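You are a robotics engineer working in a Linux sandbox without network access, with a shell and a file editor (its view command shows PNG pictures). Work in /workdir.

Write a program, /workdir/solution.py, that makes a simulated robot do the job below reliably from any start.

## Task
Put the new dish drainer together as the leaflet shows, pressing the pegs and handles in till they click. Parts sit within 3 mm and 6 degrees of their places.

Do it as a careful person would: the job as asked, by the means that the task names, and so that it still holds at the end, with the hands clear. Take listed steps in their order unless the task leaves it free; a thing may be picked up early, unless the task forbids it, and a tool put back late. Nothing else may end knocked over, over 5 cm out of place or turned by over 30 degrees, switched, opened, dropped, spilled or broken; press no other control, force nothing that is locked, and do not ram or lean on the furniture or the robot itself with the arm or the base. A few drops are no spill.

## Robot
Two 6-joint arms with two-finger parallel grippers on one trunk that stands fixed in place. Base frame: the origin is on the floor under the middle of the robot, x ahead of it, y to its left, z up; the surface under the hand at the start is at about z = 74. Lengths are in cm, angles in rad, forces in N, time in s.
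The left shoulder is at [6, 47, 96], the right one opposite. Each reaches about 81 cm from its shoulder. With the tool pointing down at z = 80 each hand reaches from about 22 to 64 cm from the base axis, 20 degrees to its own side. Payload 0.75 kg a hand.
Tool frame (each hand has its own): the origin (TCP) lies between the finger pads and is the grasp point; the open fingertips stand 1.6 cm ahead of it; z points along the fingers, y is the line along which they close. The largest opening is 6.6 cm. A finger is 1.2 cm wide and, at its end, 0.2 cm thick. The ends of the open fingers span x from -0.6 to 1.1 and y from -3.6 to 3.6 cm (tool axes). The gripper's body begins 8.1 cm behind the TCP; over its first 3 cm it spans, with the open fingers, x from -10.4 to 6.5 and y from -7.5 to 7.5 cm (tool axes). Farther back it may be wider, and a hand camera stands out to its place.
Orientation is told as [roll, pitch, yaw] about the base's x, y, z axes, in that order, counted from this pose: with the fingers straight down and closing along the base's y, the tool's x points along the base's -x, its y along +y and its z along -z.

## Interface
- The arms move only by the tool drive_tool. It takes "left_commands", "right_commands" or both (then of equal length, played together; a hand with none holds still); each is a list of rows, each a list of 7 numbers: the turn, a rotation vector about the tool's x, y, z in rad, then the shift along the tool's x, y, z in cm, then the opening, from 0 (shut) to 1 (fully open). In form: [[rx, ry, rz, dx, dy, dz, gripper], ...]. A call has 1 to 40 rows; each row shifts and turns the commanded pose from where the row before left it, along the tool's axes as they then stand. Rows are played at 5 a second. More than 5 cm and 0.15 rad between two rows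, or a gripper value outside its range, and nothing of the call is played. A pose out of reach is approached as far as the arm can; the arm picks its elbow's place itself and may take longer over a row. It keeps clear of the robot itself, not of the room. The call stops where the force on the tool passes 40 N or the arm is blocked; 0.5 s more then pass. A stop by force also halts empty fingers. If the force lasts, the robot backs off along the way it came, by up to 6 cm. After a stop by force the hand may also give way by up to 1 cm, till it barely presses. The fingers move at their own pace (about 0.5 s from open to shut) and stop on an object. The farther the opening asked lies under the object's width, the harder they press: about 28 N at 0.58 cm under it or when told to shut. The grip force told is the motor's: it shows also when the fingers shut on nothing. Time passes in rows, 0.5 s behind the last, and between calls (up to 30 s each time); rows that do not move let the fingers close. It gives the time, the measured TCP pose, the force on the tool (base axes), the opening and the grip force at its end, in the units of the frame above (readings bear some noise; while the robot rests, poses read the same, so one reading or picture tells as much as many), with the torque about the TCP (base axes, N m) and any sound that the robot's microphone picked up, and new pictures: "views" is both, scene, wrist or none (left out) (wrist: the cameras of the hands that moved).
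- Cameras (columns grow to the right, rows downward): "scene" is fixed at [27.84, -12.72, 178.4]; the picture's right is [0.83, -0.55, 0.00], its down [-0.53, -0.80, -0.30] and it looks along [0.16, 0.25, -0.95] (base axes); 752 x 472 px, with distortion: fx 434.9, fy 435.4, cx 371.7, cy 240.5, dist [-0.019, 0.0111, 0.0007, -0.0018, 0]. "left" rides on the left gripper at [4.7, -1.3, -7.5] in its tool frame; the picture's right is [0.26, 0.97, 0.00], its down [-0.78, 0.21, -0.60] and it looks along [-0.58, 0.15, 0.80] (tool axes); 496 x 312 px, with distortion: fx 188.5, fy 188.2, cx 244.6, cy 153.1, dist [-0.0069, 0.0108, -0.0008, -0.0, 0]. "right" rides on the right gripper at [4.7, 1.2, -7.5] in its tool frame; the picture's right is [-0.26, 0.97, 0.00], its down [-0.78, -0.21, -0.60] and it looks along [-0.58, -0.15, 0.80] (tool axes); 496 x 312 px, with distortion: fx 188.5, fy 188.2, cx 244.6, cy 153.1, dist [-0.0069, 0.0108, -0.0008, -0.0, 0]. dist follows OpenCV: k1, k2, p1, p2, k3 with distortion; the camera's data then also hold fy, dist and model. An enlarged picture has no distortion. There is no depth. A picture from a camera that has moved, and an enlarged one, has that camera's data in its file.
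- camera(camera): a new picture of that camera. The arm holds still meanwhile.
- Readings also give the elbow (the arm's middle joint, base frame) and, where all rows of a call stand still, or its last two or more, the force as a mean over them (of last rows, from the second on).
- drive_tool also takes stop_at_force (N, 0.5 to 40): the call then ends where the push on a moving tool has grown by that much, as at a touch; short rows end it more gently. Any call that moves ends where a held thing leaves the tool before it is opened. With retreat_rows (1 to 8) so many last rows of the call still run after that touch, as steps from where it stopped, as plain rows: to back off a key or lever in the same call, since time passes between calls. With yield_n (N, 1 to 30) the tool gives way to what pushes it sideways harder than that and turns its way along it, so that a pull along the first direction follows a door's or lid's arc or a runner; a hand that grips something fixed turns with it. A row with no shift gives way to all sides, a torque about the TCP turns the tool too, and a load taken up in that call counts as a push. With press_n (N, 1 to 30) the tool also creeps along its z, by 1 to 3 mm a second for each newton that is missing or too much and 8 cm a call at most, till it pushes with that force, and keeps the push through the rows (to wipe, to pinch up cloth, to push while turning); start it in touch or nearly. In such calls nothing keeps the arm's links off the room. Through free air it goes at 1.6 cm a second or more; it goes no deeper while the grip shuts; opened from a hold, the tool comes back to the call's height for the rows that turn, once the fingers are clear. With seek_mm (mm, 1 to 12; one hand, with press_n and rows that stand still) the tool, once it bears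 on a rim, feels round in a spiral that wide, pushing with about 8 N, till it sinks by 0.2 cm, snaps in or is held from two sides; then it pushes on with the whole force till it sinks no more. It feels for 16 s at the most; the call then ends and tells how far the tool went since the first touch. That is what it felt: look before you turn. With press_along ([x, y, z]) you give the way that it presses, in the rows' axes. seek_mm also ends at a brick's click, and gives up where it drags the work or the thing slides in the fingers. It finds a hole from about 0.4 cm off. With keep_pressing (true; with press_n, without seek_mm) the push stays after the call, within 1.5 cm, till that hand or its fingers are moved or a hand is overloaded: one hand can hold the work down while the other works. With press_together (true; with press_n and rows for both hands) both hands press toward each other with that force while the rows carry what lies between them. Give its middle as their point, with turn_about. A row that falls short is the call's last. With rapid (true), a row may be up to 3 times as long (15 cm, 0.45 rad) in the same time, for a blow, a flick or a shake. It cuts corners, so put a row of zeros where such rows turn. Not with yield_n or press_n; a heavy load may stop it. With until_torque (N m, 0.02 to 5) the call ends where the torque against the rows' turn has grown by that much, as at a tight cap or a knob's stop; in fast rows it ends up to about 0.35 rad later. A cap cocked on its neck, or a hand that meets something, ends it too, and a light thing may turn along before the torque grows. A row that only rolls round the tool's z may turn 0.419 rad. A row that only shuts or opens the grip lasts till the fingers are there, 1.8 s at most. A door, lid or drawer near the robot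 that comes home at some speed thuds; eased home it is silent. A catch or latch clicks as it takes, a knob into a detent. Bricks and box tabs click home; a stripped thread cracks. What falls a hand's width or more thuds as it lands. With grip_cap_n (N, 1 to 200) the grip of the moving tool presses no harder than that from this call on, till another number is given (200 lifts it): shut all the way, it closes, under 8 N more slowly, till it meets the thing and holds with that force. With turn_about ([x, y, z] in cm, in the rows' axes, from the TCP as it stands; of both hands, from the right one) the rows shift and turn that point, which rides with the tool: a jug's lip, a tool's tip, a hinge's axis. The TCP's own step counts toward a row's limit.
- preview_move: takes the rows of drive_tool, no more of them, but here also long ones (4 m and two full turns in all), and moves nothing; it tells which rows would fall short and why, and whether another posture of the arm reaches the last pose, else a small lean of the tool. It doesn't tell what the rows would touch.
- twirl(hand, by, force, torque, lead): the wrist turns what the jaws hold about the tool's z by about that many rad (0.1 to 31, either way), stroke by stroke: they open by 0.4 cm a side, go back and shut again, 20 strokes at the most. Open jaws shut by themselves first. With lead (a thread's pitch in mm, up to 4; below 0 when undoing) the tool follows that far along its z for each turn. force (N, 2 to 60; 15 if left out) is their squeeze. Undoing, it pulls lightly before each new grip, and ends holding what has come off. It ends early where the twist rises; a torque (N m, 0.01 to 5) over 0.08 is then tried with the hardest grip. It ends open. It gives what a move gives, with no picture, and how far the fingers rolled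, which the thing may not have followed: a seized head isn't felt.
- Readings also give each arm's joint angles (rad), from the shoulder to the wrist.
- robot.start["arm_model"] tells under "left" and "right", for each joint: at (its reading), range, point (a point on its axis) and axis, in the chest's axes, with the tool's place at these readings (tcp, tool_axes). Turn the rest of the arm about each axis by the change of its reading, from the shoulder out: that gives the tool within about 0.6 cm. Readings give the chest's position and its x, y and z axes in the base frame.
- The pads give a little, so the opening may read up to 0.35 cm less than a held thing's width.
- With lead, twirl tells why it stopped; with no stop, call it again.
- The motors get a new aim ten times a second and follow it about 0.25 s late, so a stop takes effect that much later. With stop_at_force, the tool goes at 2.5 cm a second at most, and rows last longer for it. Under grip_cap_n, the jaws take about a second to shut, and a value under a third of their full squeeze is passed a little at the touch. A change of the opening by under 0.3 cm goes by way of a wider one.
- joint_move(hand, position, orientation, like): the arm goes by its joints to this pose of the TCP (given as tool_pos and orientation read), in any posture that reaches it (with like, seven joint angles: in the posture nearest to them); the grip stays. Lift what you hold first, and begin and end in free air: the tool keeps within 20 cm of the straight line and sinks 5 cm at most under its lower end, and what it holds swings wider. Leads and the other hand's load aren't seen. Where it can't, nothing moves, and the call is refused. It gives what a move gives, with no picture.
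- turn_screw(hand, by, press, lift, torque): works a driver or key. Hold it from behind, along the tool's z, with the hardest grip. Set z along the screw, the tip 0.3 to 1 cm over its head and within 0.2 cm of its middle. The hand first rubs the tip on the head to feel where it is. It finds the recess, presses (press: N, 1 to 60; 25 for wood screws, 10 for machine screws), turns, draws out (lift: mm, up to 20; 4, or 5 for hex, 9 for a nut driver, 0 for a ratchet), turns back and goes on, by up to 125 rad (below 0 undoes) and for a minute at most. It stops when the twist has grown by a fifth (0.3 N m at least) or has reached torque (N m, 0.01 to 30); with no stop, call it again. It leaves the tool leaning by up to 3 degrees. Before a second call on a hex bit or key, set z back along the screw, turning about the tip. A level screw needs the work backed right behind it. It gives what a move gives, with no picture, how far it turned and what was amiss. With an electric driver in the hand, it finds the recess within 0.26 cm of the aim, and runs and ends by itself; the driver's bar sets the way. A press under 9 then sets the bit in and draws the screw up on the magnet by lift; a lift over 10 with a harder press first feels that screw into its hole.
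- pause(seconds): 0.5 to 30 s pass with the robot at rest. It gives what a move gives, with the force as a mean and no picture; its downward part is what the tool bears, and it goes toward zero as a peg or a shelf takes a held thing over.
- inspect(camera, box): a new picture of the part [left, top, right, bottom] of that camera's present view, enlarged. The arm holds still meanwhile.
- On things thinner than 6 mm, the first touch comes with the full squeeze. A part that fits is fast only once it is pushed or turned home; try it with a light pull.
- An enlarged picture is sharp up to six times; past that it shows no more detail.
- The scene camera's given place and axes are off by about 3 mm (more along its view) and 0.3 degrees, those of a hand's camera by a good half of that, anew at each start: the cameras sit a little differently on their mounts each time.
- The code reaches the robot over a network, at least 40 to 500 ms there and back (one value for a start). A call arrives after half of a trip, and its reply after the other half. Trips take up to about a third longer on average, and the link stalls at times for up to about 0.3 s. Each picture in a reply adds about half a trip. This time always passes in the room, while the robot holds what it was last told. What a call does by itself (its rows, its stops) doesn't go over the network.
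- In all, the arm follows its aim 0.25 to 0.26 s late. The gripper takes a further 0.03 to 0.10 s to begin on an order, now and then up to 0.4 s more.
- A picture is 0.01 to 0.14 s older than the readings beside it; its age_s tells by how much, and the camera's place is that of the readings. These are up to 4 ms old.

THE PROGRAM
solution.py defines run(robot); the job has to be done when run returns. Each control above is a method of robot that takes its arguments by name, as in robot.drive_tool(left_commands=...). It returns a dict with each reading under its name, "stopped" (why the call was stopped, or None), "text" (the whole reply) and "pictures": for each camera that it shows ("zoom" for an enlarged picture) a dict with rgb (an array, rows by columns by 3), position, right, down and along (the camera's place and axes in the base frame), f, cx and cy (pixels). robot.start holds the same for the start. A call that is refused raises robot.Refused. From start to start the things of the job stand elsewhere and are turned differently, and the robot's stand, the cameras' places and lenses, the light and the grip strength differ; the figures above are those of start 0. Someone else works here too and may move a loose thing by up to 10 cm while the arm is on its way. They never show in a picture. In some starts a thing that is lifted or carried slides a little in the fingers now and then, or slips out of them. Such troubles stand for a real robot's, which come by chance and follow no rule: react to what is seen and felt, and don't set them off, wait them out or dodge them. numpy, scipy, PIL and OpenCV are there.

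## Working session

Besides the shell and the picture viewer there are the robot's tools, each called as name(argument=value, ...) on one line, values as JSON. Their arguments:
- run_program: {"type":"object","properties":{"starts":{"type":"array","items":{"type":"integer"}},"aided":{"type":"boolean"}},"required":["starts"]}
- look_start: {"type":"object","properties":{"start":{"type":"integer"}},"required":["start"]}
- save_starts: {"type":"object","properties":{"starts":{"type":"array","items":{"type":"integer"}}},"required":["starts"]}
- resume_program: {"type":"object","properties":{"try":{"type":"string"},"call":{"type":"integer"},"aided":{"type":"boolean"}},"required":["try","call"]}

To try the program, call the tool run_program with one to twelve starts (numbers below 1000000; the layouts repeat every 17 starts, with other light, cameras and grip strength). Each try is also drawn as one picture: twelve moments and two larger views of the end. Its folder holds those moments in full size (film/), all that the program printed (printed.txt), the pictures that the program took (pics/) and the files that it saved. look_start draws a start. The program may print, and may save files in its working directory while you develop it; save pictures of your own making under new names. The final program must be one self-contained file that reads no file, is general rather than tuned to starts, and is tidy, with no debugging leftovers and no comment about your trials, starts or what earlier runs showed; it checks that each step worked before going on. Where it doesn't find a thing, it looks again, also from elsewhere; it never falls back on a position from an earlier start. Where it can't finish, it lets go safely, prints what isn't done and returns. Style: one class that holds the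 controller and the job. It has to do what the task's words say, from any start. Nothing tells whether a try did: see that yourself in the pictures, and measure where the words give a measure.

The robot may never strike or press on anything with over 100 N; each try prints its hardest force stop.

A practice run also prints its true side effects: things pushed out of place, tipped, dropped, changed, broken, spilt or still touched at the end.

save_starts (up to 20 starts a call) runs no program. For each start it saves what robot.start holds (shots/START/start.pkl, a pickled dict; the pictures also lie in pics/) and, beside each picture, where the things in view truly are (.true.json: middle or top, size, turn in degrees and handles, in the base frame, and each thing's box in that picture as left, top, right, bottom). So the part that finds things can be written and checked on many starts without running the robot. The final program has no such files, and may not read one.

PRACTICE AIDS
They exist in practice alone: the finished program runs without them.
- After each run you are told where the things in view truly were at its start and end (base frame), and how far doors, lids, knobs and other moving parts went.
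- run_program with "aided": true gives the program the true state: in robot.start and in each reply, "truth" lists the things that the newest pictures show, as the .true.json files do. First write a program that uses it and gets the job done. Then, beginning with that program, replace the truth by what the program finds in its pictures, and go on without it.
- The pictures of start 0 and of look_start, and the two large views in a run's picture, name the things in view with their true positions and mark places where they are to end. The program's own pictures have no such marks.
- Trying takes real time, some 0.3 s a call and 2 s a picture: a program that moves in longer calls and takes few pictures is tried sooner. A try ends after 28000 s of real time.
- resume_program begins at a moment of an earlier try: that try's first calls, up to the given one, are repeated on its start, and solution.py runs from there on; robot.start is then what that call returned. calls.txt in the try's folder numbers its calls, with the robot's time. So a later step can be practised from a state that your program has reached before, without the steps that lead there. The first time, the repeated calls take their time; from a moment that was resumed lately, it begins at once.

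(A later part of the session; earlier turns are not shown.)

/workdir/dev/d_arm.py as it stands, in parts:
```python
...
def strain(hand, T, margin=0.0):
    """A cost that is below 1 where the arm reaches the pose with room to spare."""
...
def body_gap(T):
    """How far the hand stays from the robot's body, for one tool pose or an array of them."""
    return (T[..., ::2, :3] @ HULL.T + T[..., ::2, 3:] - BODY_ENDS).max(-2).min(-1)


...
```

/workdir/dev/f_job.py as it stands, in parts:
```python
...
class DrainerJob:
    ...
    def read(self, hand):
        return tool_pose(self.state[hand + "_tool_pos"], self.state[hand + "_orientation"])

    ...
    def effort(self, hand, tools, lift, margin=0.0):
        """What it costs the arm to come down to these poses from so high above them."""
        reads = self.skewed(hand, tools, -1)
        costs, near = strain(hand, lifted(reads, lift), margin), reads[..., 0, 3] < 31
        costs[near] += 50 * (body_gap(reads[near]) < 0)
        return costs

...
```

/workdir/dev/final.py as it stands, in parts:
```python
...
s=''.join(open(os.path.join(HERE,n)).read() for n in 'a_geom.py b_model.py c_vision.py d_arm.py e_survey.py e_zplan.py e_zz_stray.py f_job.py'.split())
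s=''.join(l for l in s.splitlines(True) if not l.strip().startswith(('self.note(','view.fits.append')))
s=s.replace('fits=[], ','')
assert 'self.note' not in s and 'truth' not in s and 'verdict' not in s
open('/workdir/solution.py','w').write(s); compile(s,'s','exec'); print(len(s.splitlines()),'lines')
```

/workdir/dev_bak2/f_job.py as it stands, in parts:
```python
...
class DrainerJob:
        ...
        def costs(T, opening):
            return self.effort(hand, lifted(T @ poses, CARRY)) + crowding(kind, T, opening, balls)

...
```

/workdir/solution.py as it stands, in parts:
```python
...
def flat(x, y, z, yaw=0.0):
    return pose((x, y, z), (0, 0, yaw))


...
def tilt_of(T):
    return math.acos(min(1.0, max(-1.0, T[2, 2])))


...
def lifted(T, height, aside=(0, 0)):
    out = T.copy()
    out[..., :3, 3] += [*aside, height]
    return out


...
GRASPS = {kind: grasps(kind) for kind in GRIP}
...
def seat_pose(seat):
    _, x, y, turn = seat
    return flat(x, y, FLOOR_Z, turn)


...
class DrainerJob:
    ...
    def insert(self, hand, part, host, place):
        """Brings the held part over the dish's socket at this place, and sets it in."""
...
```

```bash
cd /workdir; sed -n 760,1110p dev/f_job.py
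```

```text
                self.put(hand, part, host, place)
                if host == "base":
                    self.troubles = self.drags = 0
                    self.confirm(part)
                return
        self.set_down(hand, part)

    def confirm(self, part):
        """Makes sure that a part on the base sits right. If not, it is pressed home where it stands, or by turns set in anew."""
        hand, place = part.hand, self.dishes["base"] @ part.goal
        while not self.sits(hand, part) and part.repairs < REPAIRS:
            part.repairs += 1
            self.grasp(hand, part, part.grasp)
            high = self.offset(part, place)[2] > 0.35 and not part.clicked
            if (high and part.repairs % 2 == 0) or (not self.press_home(hand, part, "base", place) and high):
                self.insert(hand, part, "base", place)
            self.let_go(hand, part, "base", part.goal)

    def revisit(self, part):
        """Comes back to a part on the base that is not known to sit right."""
        place = self.dishes["base"] @ part.goal
        part.repairs += 1
        part.hand, part.grasp = self.choose(part, dict.fromkeys(SHOULDER, place))[1:3]
        self.note("REVISIT", part.kind, part.hand)
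        if self.effort(part.hand, np.array([place @ part.grasp]), CARRY)[0] < 12:
            self.rise(part.hand)
            self.arms[part.hand].opening = self.gape(part, "base")
            self.hover(part.hand, place @ part.grasp, self.group("base"))
            self.confirm(part)

    def room(self, part, bases):
        """Two maps: how much level ground there is for the part round each cell, with the base at all these poses, and that ground's height."""
        rims = np.min([gaps_to(self.dishes[tray], (14.5, 11.5), 1.8) for tray in HOLDERS], axis=0)
        gaps = [np.abs(rims) - 0.3 * (rims < 0)] + [gaps - 1.5 * (rims > 0) for gaps in [self.bare_table] + [gaps_to(T, (17, 11.5), 1.65) for T in bases]]
        gaps += [gaps_to(self.dishes[tray] @ flat(x, y, 0), HOLDER[kind][:2], 0) for tray in HOLDERS for kind, x, y in HOLDERS[tray]]
        gaps += [far_from(middle_of(kind, T)) - (2 if kind != "cup" and tilt_of(T) < 0.2 else 5) for kind, T in self.standing(part)]
        return np.min(gaps, axis=0), TABLE_Z + FLOOR_Z * (rims < 0)

    def set_aside(self, cup, course):
        """Stands a cup on free ground, on the table or in a tray, out of the way of the drags to come."""
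        drags = [(T, move.hold[0]) for move in course for T in move.path]
        room, floor = self.room(cup, [self.dishes["base"]] + [T for T, _ in drags])
        room = np.min([room] + [far_from((T @ G)[:3, 3]) - 9 for T, G in drags], axis=0)
        options = []
        for hand in SHOULDER:
            far = far_from(SHOULDER[hand])
            worth = np.minimum(room, 6.5) - 0.02 * np.abs(far - 38) - 9 * ((far > 60) | (far < 26) | (np.abs(MAP_Y) > 56))
            x, y, _ = peaks(worth[None], 1, 0)[0]
            place = flat(x, y, at_cells(floor, np.array([x, y])), yaw_of(self.dishes["peg_tray"]))
            cost, _, G, _ = self.choose(cup, {hand: place})
            options.append((cost + 3 * max(0, 4.5 - worth.max()) ** 2, hand, G, place))
        cost, hand, G, place = min(options, key=lambda option: option[0])
        self.note("ASIDE", hand, cost, cup.at[:2, 3], place[:2, 3])
        if cost > 12:
            raise RuntimeError("there is no room to set a cup aside")
        cup.seat = None
        self.grasp(hand, cup, G)
        self.put(hand, cup, None, self.best_turn(hand, cup, place)[1])

    def drag(self, hand, hold, path):
        """Takes hold of the base, slides it along the path and lets go."""
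        G, width, _ = hold
        self.come_over(hand, self.dishes["base"] @ G, self.group("base"), width + 1.35, 3.6)
        self.settle(hand, lifted(self.dishes["base"] @ G, 2.4), within=0.25)
        self.settle(hand, self.dishes["base"] @ G)
        try:
            found = self.set_opening(hand, 0)
            self.note("hold", found, width, self.state[hand + "_grip_force"])
            if abs(found - width) > 0.45:
                raise RuntimeError("the fingers missed the base")
            self.steer(hand, G, path)
        finally:
            self.relax(hand)
            self.set_opening(hand, width + 1.0)
            self.rise(hand)

    def steer(self, hand, G, path):
        """Slides the base, held at G, along the path. It twists in the fingers and the arm gives, so the hand leads by as much as it is seen to trail."""
        lead = np.zeros(6)
        for leg in [path[k:k + 2] for k in range(1, len(path), 2)] + [path[-1:]] * 2:
            self.slide(hand, [lifted(T @ moved(G, lead), 0.1) for T in leg])
            miss = step_between(G, inverse(self.dishes["base"]) @ leg[-1] @ G)
            self.note("   miss", miss, "lead", lead, self.truth(None, None))
            off = math.hypot(*miss[:2]) + 20 * abs(miss[5])
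            if off > 9:
                raise RuntimeError("the base does not follow the hand")
            if off < 1 and leg[-1] is path[-1]:
                break
            lead = np.clip(lead + 0.8 * miss, -MOST_LEAD, MOST_LEAD)

    def slide(self, hand, tools):
        """Takes the hand that holds the base through these poses and looks where the base then stands. Fingers that slip off a socket still pinch the rim."""
        at = inverse(self.tool(hand)) @ self.dishes["base"]
        try:
            self.go(hand, *tools, pace=0.9)
        except RuntimeError as trouble:
            if "left the tool" not in str(trouble):
                raise
            self.set_opening(hand, 0)
            self.go(hand, tools[-1], pace=0.9)
        T = self.tool(hand) @ at
        expected = flat(*T[:2, 3], TABLE_Z, yaw_of(T))
        seen, score = fit_flat(self.scene_view(), "base", self.contents("base"), expected, (), 4.5, 0.25, 3)
        self.note("steer", score, "jump", step_between(expected, seen), self.state[hand + "_opening"])
        self.dishes["base"] = seen if score > 0.36 else expected

    # ------------------------------------------------------------ fallen parts

    def handling(self, hand, part, tools):
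        """What it costs the hand to take up or to put down a fallen part in each of these poses."""
        heights = np.max([(2 - 2 * self.open_ground) * (self.open_ground < 0)]
                         + [2.0 * (gaps_to(T, SHAPES[name].edges[:, :2].max(0), 1.6) < 0.5) for name, T in self.dishes.items()], axis=0)
        costs = 0.5 * (1 - tools[..., 2, 2].clip(None, 0) ** 2) + NEVER * (tools[..., 2, 2] > -0.38)
        for cost_of in (lambda T: grounding(T, GRIP[part.kind][2], TABLE_Z + heights),
                        lambda T: np.maximum(self.effort(hand, T, 0), self.effort(hand, T, CARRY + 2)),
                        lambda T: crowding(T, GRIP[part.kind][2], balls_of(self.standing(part)))):
            able = costs < 8
            if able.any():
                costs[able] += cost_of(tools[able])
        return np.where(costs < 8, costs, NEVER)

    def ways_back(self, part):
        """Where a fallen part can be put, standing or lying, and what is left to do from there; and the same for each hand and style once it is held.

        A cup is done when it stands. Any part is done in a proper place, where only the usual grasps put it.
        """
        kind, (poses, styles), (room, floor) = part.kind, PINCHES[part.kind], self.room(part, [self.dishes["base"]])
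        worths = [np.minimum(room, 6) - 0.08 * np.abs(far_from(SHOULDER[hand]) - 48) - 9 * (np.abs(MAP_Y) > 56) for hand in SHOULDER]
        places = np.array([flat(x, y, at_cells(floor, np.array([x, y])), yaw) @ resting(kind, tilt) for worth in worths
                           for x, y, _ in peaks(worth[None], 12, 6) for yaw in np.arange(16) * math.pi / 8 for tilt in (0, QUARTER)])
        gaps = np.array([at_cells(room, carry(T, OUTLINES[kind])).min() for T in places])
        places, risks = (values[gaps >= min(0.7, gaps.max())] for values in (places, 0.4 * np.maximum(2.5 - gaps, 0)))
        risks += sum(np.linalg.norm(places[:, :2, 3] - spot, axis=1) < 4 for spot in part.spots)
        costs = np.stack([self.handling(hand, part, places[:, None, None] @ poses).min(2) for hand in SHOULDER], axis=1)
        left, direct, usual = np.where((places[:, 2, 2] > 0.9) & (kind == "cup"), 0, NEVER), np.full(costs.shape[1:], NEVER), GRASPS[kind][0]
        for (_, place), (row, hand) in itertools.product(self.proper_places(part), zip(direct, SHOULDER)):
            puts = self.grasp_costs(hand, part, place @ usual, GRIP[kind][3]).min(1)
            row[:len(usual)] = np.minimum(row[:len(usual)], np.where(puts < 10, puts, NEVER))
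        for _ in range(4):
            onward = np.minimum((costs + (left + risks)[:, None, None]).min(0) + 0.5, direct) + styles + 0.5
            left = np.minimum(left, (costs + onward).min((1, 2)))
        return places, left + risks, dict(zip(SHOULDER, onward))

    def rescue(self, part):
        """Picks a fallen part up and puts it in a proper place, or a step nearer to one. The loose parts seated next to it are looked at again later."""
        kind, poses, options = part.kind, PINCHES[part.kind][0], []
        part.at = levelled(kind, part.at) if kind == "peg" and tilt_of(part.at) > 1.3 else part.at
        rims = np.vstack([carry(lifted(T, -0.85), SHAPES[name].edges[:, :3]) for name, T in self.dishes.items()])
        rims, others = np.column_stack([rims, np.full(len(rims), 0.15)]), balls_of(self.standing(part))
        for hand, onward in self.ways_back(part)[2].items():
            tools = part.at @ poses
            picks = (self.handling(hand, part, tools) + crowding(tools, GRIP[kind][1], others)
                     + 0.5 * sum(crowding(tools, opening, rims) for opening in GRIP[kind][1:3]))
            totals = picks.min(1) + onward + part.tried[hand]
            style = np.argmin(totals)
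            options.append((totals[style], hand, poses[style, np.argmin(picks[style])], style))
        cost, hand, G, style = min(options, key=lambda option: option[0])
        self.note("RESCUE", kind, hand, cost, int(style), math.degrees(tilt_of(part.at @ G @ TOOL_DOWN)))
        part.rescues += 1
        if cost > 30 or part.rescues > RESCUES:
            raise RuntimeError(f"the fallen {NAMES[kind]} cannot be picked up")
        for other in self.parts:
            if other.host == "base" and not other.clicked and math.dist(self.place_of(other)[:2, 3], middle_of(kind, part.at)[:2]) < 7:
                other.sure, other.repairs = False, 0
        part.tried[hand][style] += 1.5
        part.usual = style < len(GRASPS[kind][1])
        self.pick_up(hand, part, G)
        part.tried[hand][style] -= 1.2
        self.deliver(hand, part)
        self.troubles = 0

    def sight_stray(self, hand, part):
        view = self.wrist_view(hand, box_round(self.look_round(hand), middle_of(part.kind, part.at), 8))
        T, score = fit_stray(view, part.kind, part.at, self.standing(part), view.T[:3, 3], *SIGHTED)
        self.note("stray", score, step_between(part.at, T), view=view)
        if score < 0.3:
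            raise RuntimeError(f"the fallen {NAMES[part.kind]} is not where it was seen")
        part.at, _ = self.grounded(part, T, view.T[:3, 3])

    def pick_up(self, hand, part, G):
        """Shuts the hand on a part that lies anyhow, with the tool at G in the part's frame."""
        def above(height):
            T = part.at @ G
            way = height * unit(UP - T[2, 1] * T[:3, 1])
            return lifted(T, way[2], way[:2])

        clear = 2.2 + carry(part.at, OUTLINES[part.kind])[:, 2].max() - (part.at @ G)[2, 3]
        self.arms[hand].opening = GRIP[part.kind][2]
        self.travel(hand, self.aloft(hand, above(clear + 2)))
        self.sight_stray(hand, part)
        self.go(hand, self.aloft(hand, above(clear + 2)), above(clear + 2), pace=1.6, learn=0.5)
        self.sight_stray(hand, part)
        self.settle(hand, above(clear), within=0.3)
        spare = overreach(part.at @ G, GRIP[part.kind][2], TABLE_Z + FLOOR_Z)
        self.settle(hand, above(spare + 1.2), within=0.15)
        self.go(hand, above(spare + 0.2), pace=0.3)
        self.lower(hand, above(0), above(-0.6 if spare else 0.15)[2, 3])
        self.shut_on(hand, part, part.at, G)

    def set_down(self, hand, part):
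        """Puts the held part on free ground, where least is left to do; failing that, where it was taken up."""
        part.astray, part.goal = True, None
        self.rise(hand)
        self.wrist_view(hand, None)
        places, left, _ = self.ways_back(part)
        places = places[:, None] @ SYMMETRIES[part.kind]
        costs = self.handling(hand, part, places @ inverse(part.at)) + np.minimum(left, 40)[:, None]
        place = places[np.unravel_index(np.argmin(costs), costs.shape)] if costs.min() < NEVER else part.source
        self.note("SET", part.kind, costs.min(), place[:3, 3], math.degrees(tilt_of(place)), math.degrees(tilt_of(place @ inverse(part.at) @ TOOL_DOWN)))
        part.spots.append(place[:2, 3])
        self.put(hand, part, None, place)

    # ------------------------------------------------------------ planning

    def plan(self):
        """The drags of the base and the seatings that finish the job, in the leaflet's order."""
        loose, trays = [p for p in self.parts if p.host != "base" and not p.astray], [self.dishes[tray] for tray in HOLDERS]
        cups = [p for p in loose if p.kind == "cup"]
        gaps = np.min([self.open_ground] + [gaps_to(T, (14.5, 11.5), 1.8) for T in trays], axis=0)
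        bounds = np.min([self.open_ground + 0.6] + [gaps_to(T, (14.5, 11.5), 1.8) + NUDGE for T in self.tray_homes.values()], axis=0)
        near_cups = np.min([np.full(gaps.shape, 99.0)] + [gaps_to(cup.at, (2.6, 2.6), 0.6) for cup in cups], axis=0)
        lattice = base_lattice(self.dishes["base"], trays, gaps, bounds, near_cups, self.edge)
        heights = height_map(balls_of([(p.kind, self.place_of(p)) for p in loose if p.host]), trays)
        margins, reaches = np.where(np.arange(len(lattice.poses)) == lattice.here, 0, 0.7), {}

        def reach(hand, seat):
            if (hand, seat) not in reaches:
                places = lattice.poses @ seat_pose(seat)
                near = (np.linalg.norm(places[:, :2, 3] - SHOULDER[hand][:2], axis=1) < 73) & (places[:, 0, 3] > self.edge + 0.5)
                bases, tools = lattice.poses[near], seat_pose(seat) @ GRASPS[seat[0]][0]
                costs = self.effort(hand, bases[:, None, None] @ tools, CARRY, margins[near, None, None]) if near.any() else np.zeros((0, *tools.shape[:2]))
                for k in np.ndindex(tools.shape[:2]):
                    able = costs[(..., *k)] < 6
                    costs[(able, *k)] += 3 * bumps(bases[able], tools[k], GRIP[seat[0]][3], heights)
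                reaches[hand, seat] = near, costs
            return reaches[hand, seat]

        def seating(seat, part, done):
            kind, costs = seat[0], np.full(len(lattice.poses), NEVER)
            poses, styles = GRASPS[kind]
            tools, others = seat_pose(seat) @ poses, [(other[0], seat_pose(other)) for other in done]
            crowd = crowding(tools, GRIP[kind][3], balls_of(others)) + screening(tools, others)
            sources = np.array([self.place_of(p) for p in ([part] if part else loose) if p.kind == kind])
            for hand in SHOULDER:
                picks = styles + self.effort(hand, sources[:, None, None] @ poses, CARRY).min(2).mean(0)
                if picks.min() < 8:
                    near, puts = reach(hand, seat)
                    costs[near] = np.minimum(costs[near], (puts + crowd + picks[:, None]).min((1, 2)))
            return np.where(costs < 10, costs, NEVER) + lattice.unease

        steps = []
        for kind in dict.fromkeys(seat[0] for seat in SEATS if seat not in self.filled):
            seats = [seat for seat in SEATS if seat[0] == kind and seat not in self.filled]
            parts = [cups, cups[::-1]] if kind == "cup" else [[None] * len(seats)]
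            steps.append([list(zip(order, those)) for order in (seats, seats[::-1]) for those in parts])
        course = cheapest_course(lattice, hold_graph(lattice, heights, self.effort), steps, self.filled, seating, 1.5 * self.drags)
        self.note("PLAN", len(lattice.poses), *[(m.hand, m.hold[0][:2, 3], m.hold[2], m.path[-1][:2, 3], math.degrees(yaw_of(m.path[-1]))) if m.path else m.seat[0] + str(SEATS.index(m.seat)) for m in course])
        if not course:
            raise RuntimeError("no place for the base brings its seats within reach")
        return course

    def in_the_way(self, cup, move):
        balls = balls_of([(cup.kind, cup.at)])
        return any(at_cells(gaps_to(T, (17, 11.5), 1.65), cup.at[:2, 3]) < 4.6 or clearance(T @ move.hold[0], FULL_OPENING, balls) < 1.2 for T in move.path)

    def follow(self, course):
        """Does the course up to and with its first drag, or till a fallen part is due."""
        for k, move in enumerate(course):
            if self.due_strays():
                return
            if not move.path:
                self.fit(move.seat, move.part)
                if move.seat not in self.filled:
                    raise RuntimeError(f"the {NAMES[move.seat[0]]} had to go back")
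                continue
            for cup in [p for p in self.parts if p.kind == "cup" and not p.host]:
                if self.in_the_way(cup, move):
                    self.set_aside(cup, course[k:])
            self.drag(move.hand, move.hold, move.path)
            self.drags += 1
            return

    def advance(self):
        """Looks the table over and goes on with the job."""
        for hand in SHOULDER:
            self.leave_seated(hand)
            self.park(hand)
            self.check_grip(hand)
        for part in self.parts:
            if part.misses > 1:
                self.lose(part)
        self.survey()
        loaded = [(hand, self.held(hand)) for hand in SHOULDER if self.held(hand)]
        if loaded:
            self.deliver(*loaded[0])
        elif self.due_strays():
            self.rescue(min(self.due_strays(), key=lambda part: part.rescues))
        else:
            for part in self.doubtful():
                self.revisit(part)
            if len(self.filled) < len(SEATS):
                self.follow(self.plan())

    def doubtful(self):
        return [part for part in self.parts if part.host == "base" and not part.sure and part.repairs < REPAIRS]

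    def leave_seated(self, hand):
        """Lets go of a part that stands in its socket, for a pull on it could lift the base."""
        part = self.held(hand)
        if part and part.goal is not None and self.stands_in(part, self.dishes["base"] @ part.goal):
            self.let_go(hand, part, "base", part.goal)

    def withdraw(self, hand):
        """Puts down what the hand still holds, and takes the hand clear."""
        self.leave_seated(hand)
        self.check_grip(hand)
        if self.held(hand):
            self.set_down(hand, self.held(hand))
        self.park(hand)

    def attempt(self, step, *arguments):
        """Tells whether the step worked out."""
        try:
            step(*arguments)
            return True
        except (RuntimeError, self.robot.Refused) as trouble:
            print(trouble)
            self.note("TROUBLE", str(trouble))
            self.troubles += 1
            return False

    def run(self):
        for hand in SHOULDER:
            self.attempt(self.find_mount, hand)
        while (len(self.filled) < len(SEATS) or self.doubtful()) and self.troubles < 6:
            self.attempt(self.advance)
        for hand in sorted(SHOULDER, key=lambda hand: not self.held(hand)):
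            if not self.attempt(self.withdraw, hand):
                self.attempt(self.withdraw, hand)
        undone = [f"a {NAMES[part.kind]} does not sit in its socket" for part in self.parts if not part.sure]
        print("Not done: " + "; ".join(undone) if undone else "The drainer is put together.")
        self.note("END", len(self.filled), self.verdict())


def run(robot):
    DrainerJob(robot).run()
```

```bash
cd /workdir; ls runs 2>/dev/null | tail -3; ls -d */044* 2>/dev/null | head; grep -n "def body_gap" -A16 dev/*.py | head -40; grep -n "def strain" -A22 dev/d_arm.py; cat dev/mk.sh dev/final.py
```

```text
044_start143
044_start144
044_start146
runs/044_start131
runs/044_start132
runs/044_start133
runs/044_start134
runs/044_start135
runs/044_start136
runs/044_start137
runs/044_start138
runs/044_start140
runs/044_start143
dev/d_arm.py:40:def body_gap(T):
dev/d_arm.py-41-    """How far the hand stays from the robot's body, for one tool pose or an array of them."""
dev/d_arm.py-42-    return (T[..., ::2, :3] @ HULL.T + T[..., ::2, 3:] - BODY_ENDS).max(-2).min(-1)
dev/d_arm.py-43-
dev/d_arm.py-44-
dev/d_arm.py-45-def pose_of(hand, q):
dev/d_arm.py-46-    """The tool's pose at these joint angles."""
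dev/d_arm.py-47-    return (flat(*SHOULDER[hand], q[0]) @ pose(turn=(0, q[1], 0)) @ pose((0, 0, UPPER_ARM), (0, q[2], 0))
dev/d_arm.py-48-            @ flat(0, 0, FOREARM, q[3]) @ pose(turn=(0, q[4], 0)) @ flat(0, 0, HAND, q[5]))
dev/d_arm.py-49-
dev/d_arm.py-50-
dev/d_arm.py-51-def joint_rates(hand, q):
dev/d_arm.py-52-    """The tool's step (rows) for a turn of each joint (columns)."""
dev/d_arm.py-53-    T = pose_of(hand, q)
dev/d_arm.py-54-    return np.column_stack([step_between(T, pose_of(hand, q + nudge)) for nudge in np.eye(6) * 1e-5]) / 1e-5
dev/d_arm.py-55-
dev/d_arm.py-56-
31:def strain(hand, T, margin=0.0):
32-    """A cost that is below 1 where the arm reaches the pose with room to spare."""
33-    q = joints_of(hand, T)
34-    far = np.linalg.norm(wrist_of(hand, T), axis=-1) + margin
35-    shares = [(far - 54) / 5, (30 - far) / 4, (q[1] - 1.27) / 0.07, (abs(q[3]) - 0.9) / 0.5, (0.8 - q[4]) / 0.4, (q[4] - 1.85) / 0.25,
36-              (abs(q[5]) - 2.3) / 0.5]
37-    return np.max(shares, axis=0).clip(0) ** 4
38-
39-
40-def body_gap(T):
41-    """How far the hand stays from the robot's body, for one tool pose or an array of them."""
42-    return (T[..., ::2, :3] @ HULL.T + T[..., ::2, 3:] - BODY_ENDS).max(-2).min(-1)
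43-
44-
45-def pose_of(hand, q):
46-    """The tool's pose at these joint angles."""
47-    return (flat(*SHOULDER[hand], q[0]) @ pose(turn=(0, q[1], 0)) @ pose((0, 0, UPPER_ARM), (0, q[2], 0))
48-            @ flat(0, 0, FOREARM, q[3]) @ pose(turn=(0, q[4], 0)) @ flat(0, 0, HAND, q[5]))
49-
50-
51-def joint_rates(hand, q):
52-    """The tool's step (rows) for a turn of each joint (columns)."""
53-    T = pose_of(hand, q)
cd /workdir; python dev/build.py a_geom.py b_model.py c_vision.py d_arm.py $(ls dev | grep '^e_.*py$') f_job.py g_dev.py $1 && python -c "import ast;ast.parse(open('solution.py').read())"; date
import re,os
HERE=os.path.dirname(os.path.abspath(__file__))
s=''.join(open(os.path.join(HERE,n)).read() for n in 'a_geom.py b_model.py c_vision.py d_arm.py e_survey.py e_zplan.py e_zz_stray.py f_job.py'.split())
s=''.join(l for l in s.splitlines(True) if not l.strip().startswith(('self.note(','view.fits.append')))
s=s.replace('fits=[], ','')
assert 'self.note' not in s and 'truth' not in s and 'verdict' not in s
open('/workdir/solution.py','w').write(s); compile(s,'s','exec'); print(len(s.splitlines()),'lines')
```

```bash
cd /workdir; f=$(ls -d */044_start135); ls $f; grep -n -E "FIT|DELIVER|TROUBLE|PLAN|miss |steer|survey base" $f/log.txt 2>/dev/null | cut -c1-220 | head -90
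```

```text
calls.txt
film
film.png
log.txt
pics
printed.txt
solution.py
v000.jpg
v001.jpg
v002.jpg
v003.jpg
v004.jpg
v005.jpg
v006.jpg
v007.jpg
v008.jpg
v009.jpg
v010.jpg
v011.jpg
v012.jpg
v013.jpg
v014.jpg
v015.jpg
v016.jpg
v017.jpg
v018.jpg
v019.jpg
v020.jpg
v021.jpg
v022.jpg
v023.jpg
v024.jpg
v025.jpg
v026.jpg
v027.jpg
v028.jpg
v029.jpg
v030.jpg
v031.jpg
v032.jpg
v033.jpg
v034.jpg
v035.jpg
v036.jpg
v037.jpg
v038.jpg
v039.jpg
v040.jpg
v041.jpg
v042.jpg
v043.jpg
v044.jpg
v045.jpg
v046.jpg
v047.jpg
v048.jpg
v049.jpg
v050.jpg
v051.jpg
v052.jpg
v053.jpg
v054.jpg
v055.jpg
v056.jpg
v057.jpg
v058.jpg
v059.jpg
v060.jpg
v061.jpg
v062.jpg
v063.jpg
v064.jpg
v065.jpg
v066.jpg
v067.jpg
v068.jpg
v069.jpg
v070.jpg
v071.jpg
v072.jpg
v073.jpg
v074.jpg
v075.jpg
v076.jpg
v077.jpg
v078.jpg
v079.jpg
v080.jpg
v081.jpg
v082.jpg
v083.jpg
v084.jpg
v085.jpg
v086.jpg
v087.jpg
v088.jpg
v089.jpg
v090.jpg
v091.jpg
v092.jpg
v093.jpg
v094.jpg
v095.jpg
v096.jpg
v097.jpg
v098.jpg
v099.jpg
v100.jpg
v101.jpg
v102.jpg
v103.jpg
v104.jpg
v105.jpg
v106.jpg
v107.jpg
v108.jpg
v109.jpg
v110.jpg
v111.jpg
v112.jpg
v113.jpg
v114.jpg
v115.jpg
v116.jpg
v117.jpg
v118.jpg
v119.jpg
v120.jpg
v121.jpg
v122.jpg
v123.jpg
v124.jpg
v125.jpg
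v126.jpg
v127.jpg
v128.jpg
v129.jpg
v130.jpg
v131.jpg
v132.jpg
v133.jpg
v134.jpg
v135.jpg
v136.jpg
v137.jpg
v138.jpg
v139.jpg
v140.jpg
v141.jpg
v142.jpg
v143.jpg
v144.jpg
v145.jpg
v146.jpg
v147.jpg
v148.jpg
v149.jpg
v150.jpg
v151.jpg
v152.jpg
v153.jpg
v154.jpg
v155.jpg
v156.jpg
v157.jpg
v158.jpg
v159.jpg
v160.jpg
v161.jpg
v162.jpg
v163.jpg
v164.jpg
v165.jpg
v166.jpg
v167.jpg
v168.jpg
v169.jpg
v170.jpg
v171.jpg
v172.jpg
v173.jpg
v174.jpg
v175.jpg
v176.jpg
v177.jpg
v178.jpg
v179.jpg
v180.jpg
v181.jpg
v182.jpg
v183.jpg
v184.jpg
v185.jpg
v186.jpg
v187.jpg
v188.jpg
v189.jpg
v190.jpg
v191.jpg
v192.jpg
v193.jpg
v194.jpg
v195.jpg
3:11/5 survey base 0.68 [49.52 10.49] -87.55 
9:11/7 PLAN 5514 (left [ 3.85 -8.88] 0 [35.77  9.24] -95.05) tall0 tall1 tall2 low3 low4 low5 cup7 cup6 handle9 (left [-10.55  -8.88] 0 [40.77  5.49] -12.55) handle8 peg10 peg11 peg12 peg13 
15:36/16 steer 0.71 jump [0.11 0.08 0.00 | 0.0 0.0 0.2] 5.22 
16:36/16    miss [0.42 -0.50 -0.00 | 0.0 0.0 -0.5] lead [0.00 0.00 0.00 | 0.0 0.0 0.0]  base [47.0, 11.5] -87.0 
17:39/18 steer 0.72 jump [0.02 0.08 0.00 | 0.0 0.0 0.0] 5.22 
18:39/18    miss [0.19 -0.11 -0.00 | 0.0 0.0 0.0] lead [0.33 -0.40 0.00 | 0.0 0.0 -0.4]  base [44.2, 11.2] -87.0 
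19:41/20 steer 0.73 jump [-0.03 0.12 0.00 | 0.0 0.0 0.1] 5.22 
20:41/20    miss [0.11 0.01 -0.00 | 0.0 0.0 -0.3] lead [0.49 -0.48 0.00 | 0.0 0.0 -0.4]  base [41.6, 11.1] -87.0 
21:44/22 steer 0.73 jump [-0.02 0.08 0.00 | 0.0 0.0 0.0] 5.22 
22:44/22    miss [0.11 0.03 -0.00 | 0.0 0.0 -0.0] lead [0.57 -0.48 0.00 | 0.0 0.0 -0.6]  base [39.2, 11.1] -87.0 
23:47/24 steer 0.74 jump [0.01 0.13 0.00 | 0.0 0.0 0.3] 5.22 
24:47/24    miss [0.13 0.04 -0.00 | 0.0 0.0 -1.9] lead [0.67 -0.45 0.00 | 0.0 0.0 -0.6]  base [36.5, 10.2] -93.0 
25:50/26 steer 0.73 jump [0.03 0.02 0.00 | 0.0 0.0 0.1] 5.22 
26:50/26    miss [0.14 -0.22 -0.00 | 0.0 0.0 -0.0] lead [0.77 -0.42 0.00 | 0.0 0.0 -2.2]  base [35.6, 9.9] -95.0 
27:62/31 survey base 0.68 [36.02  9.36] -95.02 
33:62/33 PLAN 5434 tall0 tall1 tall2 low3 low4 low5 cup7 (right [10.55 -8.88] 0 [33.52  9.36] -35.02) cup6 handle9 (right [-3.85 -8.88] 0 [41.02  5.61] -12.52) handle8 peg10 peg11 peg12 peg13 
34:62/33 FIT (tall -11.80 4.20 1.57) left 0.00 0.00 
42:82/41 DELIVER tall base 0.00 
68:121/62 FIT (tall -8.90 4.20 1.57) left 0.00 0.00 
76:133/70 DELIVER tall base 0.00 
105:170/93 FIT (tall -6.00 4.20 1.57) left 0.00 0.00 
113:182/101 DELIVER tall base 0.00 
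139:215/121 FIT (low -3.10 4.20 1.57) left 0.44 0.12 
147:227/129 DELIVER low base 0.18 
169:257/147 FIT (low -0.20 4.20 1.57) left 0.00 0.00 
177:271/155 DELIVER low base 0.00 
207:312/179 FIT (low 2.70 4.20 1.57) left 0.00 0.00 
215:326/187 DELIVER low base 0.00 
240:362/208 FIT (cup 9.50 7.20 0) right 0.38 0.36 
247:384/217 DELIVER cup base 0.00 
273:435/245 steer 0.66 jump [0.11 -0.10 -0.00 | 0.0 0.0 -0.8] 5.23 
274:435/245    miss [-0.01 -0.17 0.00 | 0.0 0.0 3.4] lead [0.00 0.00 0.00 | 0.0 0.0 0.0]  base [35.2, 9.5] -83.0 
275:440/247 steer 0.66 jump [0.33 -0.06 0.00 | 0.0 0.0 -1.0] 5.23 
276:440/247    miss [-0.48 -0.21 -0.00 | 0.0 0.0 2.3] lead [-0.01 -0.13 0.00 | 0.0 0.0 2.8]  base [34.0, 10.6] -67.0 
277:444/249 steer 0.65 jump [1.18 -0.03 0.00 | 0.0 0.0 -4.1] 5.25 
278:444/249    miss [0.15 0.08 -0.00 | 0.0 0.0 3.0] lead [-0.40 -0.30 0.00 | 0.0 0.0 4.6]  base [33.6, 12.4] -53.0 
279:449/251 steer 0.64 jump [2.05 0.32 -0.00 | 0.0 0.0 -7.0] 5.14 
280:449/251    miss [0.24 -0.12 0.00 | 0.0 0.0 6.3] lead [-0.28 -0.24 0.00 | 0.0 0.0 7.0]  base [34.5, 11.6] -41.0 
281:452/253 steer 0.65 jump [0.37 0.08 -0.00 | 0.0 0.0 -1.2] 5.11 
282:452/253    miss [-0.15 -0.34 0.00 | 0.0 0.0 3.0] lead [-0.08 -0.34 0.00 | 0.0 0.0 12.0]  base [34.1, 10.1] -38.0 
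283:455/255 steer 0.64 jump [0.87 1.71 0.00 | 0.0 0.0 1.5] 0.49 
284:455/255    miss [-0.40 -2.13 -0.00 | 0.0 0.0 -0.3] lead [-0.21 -0.60 0.00 | 0.0 0.0 14.4]  base [34.6, 11.3] -34.0 
285:457/257 steer 0.57 jump [-2.94 -0.74 -0.00 | 0.0 0.0 11.2] 0.29 
286:457/257    miss [0.05 -0.44 0.00 | 0.0 0.0 -11.3] lead [-0.53 -2.31 0.00 | 0.0 0.0 14.2]  base [30.8, 9.2] -23.0 
287:472/262 survey base 0.57 [31.24  9.17] -22.60 
292:472/263 PLAN 6346 cup6 handle9 (right [-3.85 -8.88] 0 [41.24  5.42] -7.60) handle8 peg13 peg12 peg11 peg10 
293:472/263 FIT (cup 9.50 0.20 0) right 0.76 0.36 
300:490/271 DELIVER cup base 0.22 
322:526/291 FIT (handle 15.20 0 1.57) right 1.74 0.50 
330:540/299 DELIVER handle base 0.86 
508:737/417 TROUBLE the handle does not go in 
509:747/420 survey base 0.56 [30.53  9.34] -23.30 
513:747/420 DELIVER handle peg_tray 0.00 
536:787/440 survey base 0.57 [30.53  9.34] -23.31 
540:787/440 PLAN 6604 handle9 (right [ 3.29 -8.88] 0.35 [40.53  4.34] -0.81) handle8 peg13 peg12 peg11 peg10 
541:787/440 FIT (handle 15.20 0 1.57) right 1.67 0.36 
549:804/448 DELIVER handle base 1.32 
599:899/498 steer 0.55 jump [-0.02 -0.03 0.00 | 0.0 0.0 0.6] 5.21 
600:899/498    miss [1.05 0.06 -0.00 | -0.0 -0.0 -2.1] lead [0.00 0.00 0.00 | 0.0 0.0 0.0]  base [31.3, 10.2] -21.0 
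601:902/500 steer 0.62 jump [0.03 0.05 0.00 | 0.0 0.0 0.1] 5.21 
602:902/500    miss [0.13 0.03 -0.00 | 0.0 0.0 -1.0] lead [0.84 0.05 0.00 | 0.0 0.0 -1.7]  base [34.8, 9.9] -22.0 
603:906/502 steer 0.69 jump [0.07 -0.14 -0.00 | 0.0 0.0 -0.1] 5.21 
604:906/502    miss [-0.43 -0.12 0.00 | -0.0 -0.0 2.2] lead [0.94 0.08 0.00 | 0.0 0.0 -2.5]  base [38.4, 7.5] -10.0 
605:910/504 steer 0.70 jump [0.09 -0.07 -0.00 | 0.0 0.0 -0.3] 5.21 
606:910/504    miss [0.14 -0.56 0.00 | -0.0 0.0 -0.1] lead [0.60 -0.02 0.00 | 0.0 0.0 -0.8]  base [40.0, 5.5] -1.0 
607:922/509 survey base 0.66 [40.37  4.9 ] -0.92 
611:922/509 PLAN 5712 handle8 peg10 peg11 peg12 peg13 
612:922/509 FIT (handle -15.20 0 1.57) right 0.39 0.20 
620:939/517 DELIVER handle peg_tray 0.00 
641:966/534 TROUBLE the handle had to go back 
642:972/536 survey base 0.66 [40.37  4.9 ] -0.93 
646:972/536 PLAN 5712 handle8 peg13 peg12 peg11 peg10 
647:972/536 FIT (handle -15.20 0 1.57) right 2.81 0.64 
655:989/544 DELIVER handle peg_tray 0.28 
673:1010/558 TROUBLE the handle had to go back 
674:1016/560 survey base 0.66 [40.37  4.9 ] -0.92 
678:1016/560 PLAN 5686 handle8 peg10 peg11 peg12 peg13 
679:1016/560 FIT (handle -15.20 0 1.57) right 0.40 0.36 
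687:1033/568 DELIVER handle base 0.02 
719:1082/594 FIT (peg -10.80 -7.20 0) right 0.00 0.00 
727:1096/602 DELIVER peg base 0.00 
748:1129/621 FIT (peg -3.60 -7.20 0) right 0.12 0.20 
756:1142/629 DELIVER peg base 0.00 
778:1179/649 FIT (peg 3.60 -7.20 0) right 0.38 0.36 
786:1191/657 DELIVER peg base 0.00 
809:1231/678 FIT (peg 10.80 -7.20 0) right 1.07 0.50 
817:1244/686 DELIVER peg base 0.06 
```

```bash
cd /workdir; sed -n 606,621p runs/044_start135/log.txt | cut -c1-200; sed -n 647,656p runs/044_start135/log.txt | cut -c1-200; sed -n 1,30p dev/d_arm.py; cat > /tmp/t.py <<'E'
import sys; sys.path.insert(0,'/workdir')
import solution as S, numpy as np, math
np.set_printoptions(precision=2,suppress=True,linewidth=200)
place=S.flat(40.37,4.9,S.TABLE_Z,math.radians(-.92))@S.seat_pose(('handle',-15.2,0,math.pi/2))
poses,styles=S.GRASPS['handle']
T=place@poses
print(styles)
print(S.body_gap(T))
print(S.strain('right',S.lifted(T,S.CARRY)))
print([round(S.tilt_of(g[0]@S.TOOL_DOWN),2) for g in poses])
E
python /tmp/t.py
```

```text
910/504    miss [0.14 -0.56 0.00 | -0.0 0.0 -0.1] lead [0.60 -0.02 0.00 | 0.0 0.0 -0.8]  base [40.0, 5.5] -1.0 
922/509 survey base 0.66 [40.37  4.9 ] -0.92 
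922/509 survey hoop_tray 0.68 [45.78 42.77] -4.69 
922/509 survey peg_tray 0.62 [ 45.75 -21.92] -0.31 
922/509 view #144
922/509 PLAN 5712 handle8 peg10 peg11 peg12 peg13 
922/509 FIT (handle -15.20 0 1.57) right 0.39 0.20 
930/511 hand peg_tray 0.70 [0.25 -0.60 0.09 | 1.5 -0.7 -2.5] #145
932/513 hand peg_tray 0.69 [0.21 -0.62 0.09 | 1.5 -0.6 -2.6] #146
932/513 part 0.83 [0.02 -0.01 -0.00 | -0.1 -0.5 0.0] 
935/514 settle [-0.05  0.25  0.05] 
937/515 settle [-0.02  0.01  0.03] 
939/516 grip 0.90 27.20 
939/517 held 0.86 [-0.03 -0.00 -0.02 | 0.3 -0.1 -0.0] 
939/517 DELIVER handle peg_tray 0.00 
943/520 held 0.82 [0.00 0.00 0.00 | 0.2 -0.1 0.1] 
972/536 FIT (handle -15.20 0 1.57) right 2.81 0.64 
980/538 hand peg_tray 0.75 [-0.09 -0.69 0.34 | 2.3 -0.2 -2.4] #152
982/540 hand peg_tray 0.69 [-0.16 -0.66 0.26 | 2.3 0.1 -2.6] #153
982/540 part 0.72 [-0.01 0.01 0.00 | -0.0 -0.4 0.4] 
985/541 settle [-0.07  0.11  0.02] 
987/542 settle [ 0.16 -0.05  0.14] 
989/543 grip 0.85 26.60 
989/544 held 0.66 [-0.07 -0.02 0.02 | 1.5 0.1 -0.1] 
989/544 DELIVER handle peg_tray 0.28 
993/547 held 0.59 [-0.00 -0.07 0.04 | 1.6 0.0 -0.3] 
# ---------------------------------------------------------------- the arms

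SHOULDER = dict(left=np.array([6.0, 47.0, 96.0]), right=np.array([6.0, -47.0, 96.0]))
UPPER_ARM, FOREARM, HAND, STRETCHED = 30.6, 30.0, 20.0, 59.6
FULL_OPENING = 6.6
STIFFNESS = np.array([90, 240, 230, 25, 80, 10])  # N m per rad
# The robot keeps this hull of the hand (tool axes) out of its own body, which ends at this x and this z.
HULL = np.vstack([grid([-1.8, 1.8], [-4.2, 4.2], [1.6]), grid([-3, 3], [-6.2, 6.2], [-2.5, -6]), grid([-3, 6.8], [-6.2, 6.2], [-8.3])])
BODY_ENDS = np.array([[18.3], [84.4]])


def wrist_of(hand, T):
    """The wrist's place from the shoulder, for one tool pose or an array of them."""
    return T[..., :3, 3] - HAND * T[..., :3, 2] - SHOULDER[hand]


def joints_of(hand, T):
    """Joint angles (first axis) that give the tool this pose, with the elbow up; the arm is stretched where it is too far."""
    x, y, z = np.moveaxis(wrist_of(hand, T), -1, 0)
    far = np.minimum(np.sqrt(x * x + y * y + z * z), STRETCHED)
    bend = np.arccos((far ** 2 - UPPER_ARM ** 2 - FOREARM ** 2) / (2 * UPPER_ARM * FOREARM))
    waist = np.arctan2(y, x)
    lift = np.arctan2(np.hypot(x, y), z) - np.arctan2(FOREARM * np.sin(bend), UPPER_ARM + FOREARM * np.cos(bend))
    c, s, down, out = (a[..., None] for a in (np.cos(waist), np.sin(waist), np.cos(lift + bend), np.sin(lift + bend)))
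    ahead, aside = c * T[..., 0, :3] + s * T[..., 1, :3], c * T[..., 1, :3] - s * T[..., 0, :3]
    under, along = down * ahead - out * T[..., 2, :3], out * ahead + down * T[..., 2, :3]
    return np.array([waist, lift, bend, np.arctan2(aside[..., 2], under[..., 2]), np.arccos(np.clip(along[..., 2], -1, 1)),
                     np.arctan2(along[..., 1], -along[..., 0])])


[0.12 0.38 1.   2.33]
[[0.61 0.64]
 [0.6  0.66]
 [0.56 0.67]
 [0.48 0.69]]
[[ 0.    5.6 ]
 [ 0.   21.71]
 [ 0.   50.58]
 [ 0.14 96.87]]
[0.2, 0.36, 0.5, 0.64]
```

```bash
cd /workdir; python - <<'E'
import glob,re,math
for f in sorted(glob.glob('runs/044_start*/log.txt')):
    L=open(f).read().splitlines(); cur=[]; out=[]
    for l in L:
        if ' hold ' in l or 'survey base' in l:
            if cur: out.append(cur); cur=[]
        m=re.search(r'miss \[(\S+) (\S+) \S+ \| \S+ \S+ (\S+)\] lead \[(\S+) (\S+) \S+ \| \S+ \S+ (\S+)\]',l)
        if m:
            v=list(map(float,m.groups())); cur.append('%.1f(%.0f)'%(math.hypot(v[0],v[1])+20*abs(math.radians(v[2])),v[5]))
    print(f[9:17])
    for c in out: print('   ',' '.join(c))
E
```

```text
start131
    0.4(0) 0.2(-1) 1.3(-1) 0.3(1)
    0.8(0) 0.5(1)
start132
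    1.2(0) 0.9(2) 0.5(3) 0.4(2) 0.4(2) 0.5(2) 0.4(2)
    1.9(0) 0.7(-2) 0.3(-3)
start133
    0.7(0) 0.9(-1) 0.4(0) 0.7(1) 0.2(2) 0.1(2) 0.2(2)
    1.5(0) 0.6(2) 0.4(4) 0.3(4) 0.5(4)
start134
    1.0(0) 0.3(2) 0.1(2) 0.7(2) 0.8(1) 0.1(2) 0.3(2)
    0.9(0) 0.5(1) 0.7(2) 0.8(3) 0.7(4) 0.5(4)
start135
    0.8(0) 0.2(-0) 0.2(-0) 0.1(-1) 0.8(-1) 0.3(-2)
    1.4(0) 1.3(3) 1.2(5) 2.5(7) 1.4(12) 2.3(14) 4.4(14)
    1.8(0) 0.5(-2) 1.2(-2) 0.6(-1)
start136
    0.4(0) 0.4(-0) 0.3(-1) 0.4(-1) 0.1(-2) 0.3(-2) 0.9(-2) 0.8(-3) 0.2(-2) 0.3(-2)
    1.2(0) 0.5(-1) 0.8(-2) 0.5(-2) 0.7(-2) 0.3(-3) 0.4(-2)
    1.0(0) 0.5(1) 0.6(2) 0.5(2) 0.2(3) 0.1(3)
start137
    0.6(0) 0.3(1) 0.6(0) 1.3(-1) 1.0(1) 0.6(2)
    1.9(0) 0.3(3) 0.7(4) 0.7(4) 0.4(5) 1.1(4) 0.9(3)
start138
    0.8(0) 0.6(-1) 0.3(-0) 0.1(0) 0.5(0)
    2.5(0) 0.7(3) 0.9(3) 0.9(4) 0.7(4) 0.7(4) 0.9(5)
    0.4(0)
start140
    0.4(0) 0.2(0) 0.5(-0) 1.1(-1) 0.2(1) 0.9(1)
    0.9(0) 0.6(-2) 0.4(-2)
    1.8(0) 2.7(3) 2.3(9) 1.0(14) 0.2(16) 0.3(16) 0.8(15)
    0.7(0) 0.7(1)
start143
    0.2(0) 0.3(0) 0.4(0) 0.2(1) 0.4(1) 0.2(1) 1.2(1) 0.5(-1)
    2.1(0) 0.8(4) 0.5(5) 0.5(5) 0.7(4) 0.3(3) 0.6(3) 2.4(2) 0.5(1)
    0.6(0)
    0.9(0)
start144
    0.7(0) 0.3(1) 0.3(2) 0.2(2) 0.8(2) 0.8(3) 0.3(2) 0.1(2)
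    1.4(0) 0.9(3) 0.2(4) 0.6(4) 0.2(3) 0.5(3)
start146
    1.2(0) 0.4(1) 0.1(2) 0.2(2) 0.1(2) 0.2(2) 0.1(2)
    1.3(0) 1.3(2) 0.5(4) 1.1(5) 1.0(3) 0.5(2)
```

```bash
cd /workdir; rm -rf dev_bak14; cp -r dev dev_bak14; python - <<'E'
p='dev/f_job.py'; s=open(p).read()
a='''        costs[near] += 50 * (body_gap(reads[near]) < 0)
'''
b='''        gaps = body_gap(reads[near])
        costs[near] += 50 * (gaps < 0) + np.maximum(1.8 - gaps, 0)
'''
assert a in s; s=s.replace(a,b)
a='''range(1, len(path), 2)] + [path[-1:]] * 2:'''
b='''range(1, len(path), 2)] + [path[-1:]]:'''
assert a in s; s=s.replace(a,b)
a='''if off < 1 and leg[-1] is path[-1]:'''
b='''if off < 1.5 and leg[-1] is path[-1]:'''
assert a in s; s=s.replace(a,b)
open(p,'w').write(s)
E
python dev/final.py; python dev/lint.py; cp solution.py clean_v4.py
```

```text
2193 lines
unused globals {'_'}
unused methods {'__init__'}
unread attrs set()
unknown attrs set()
dups []
```

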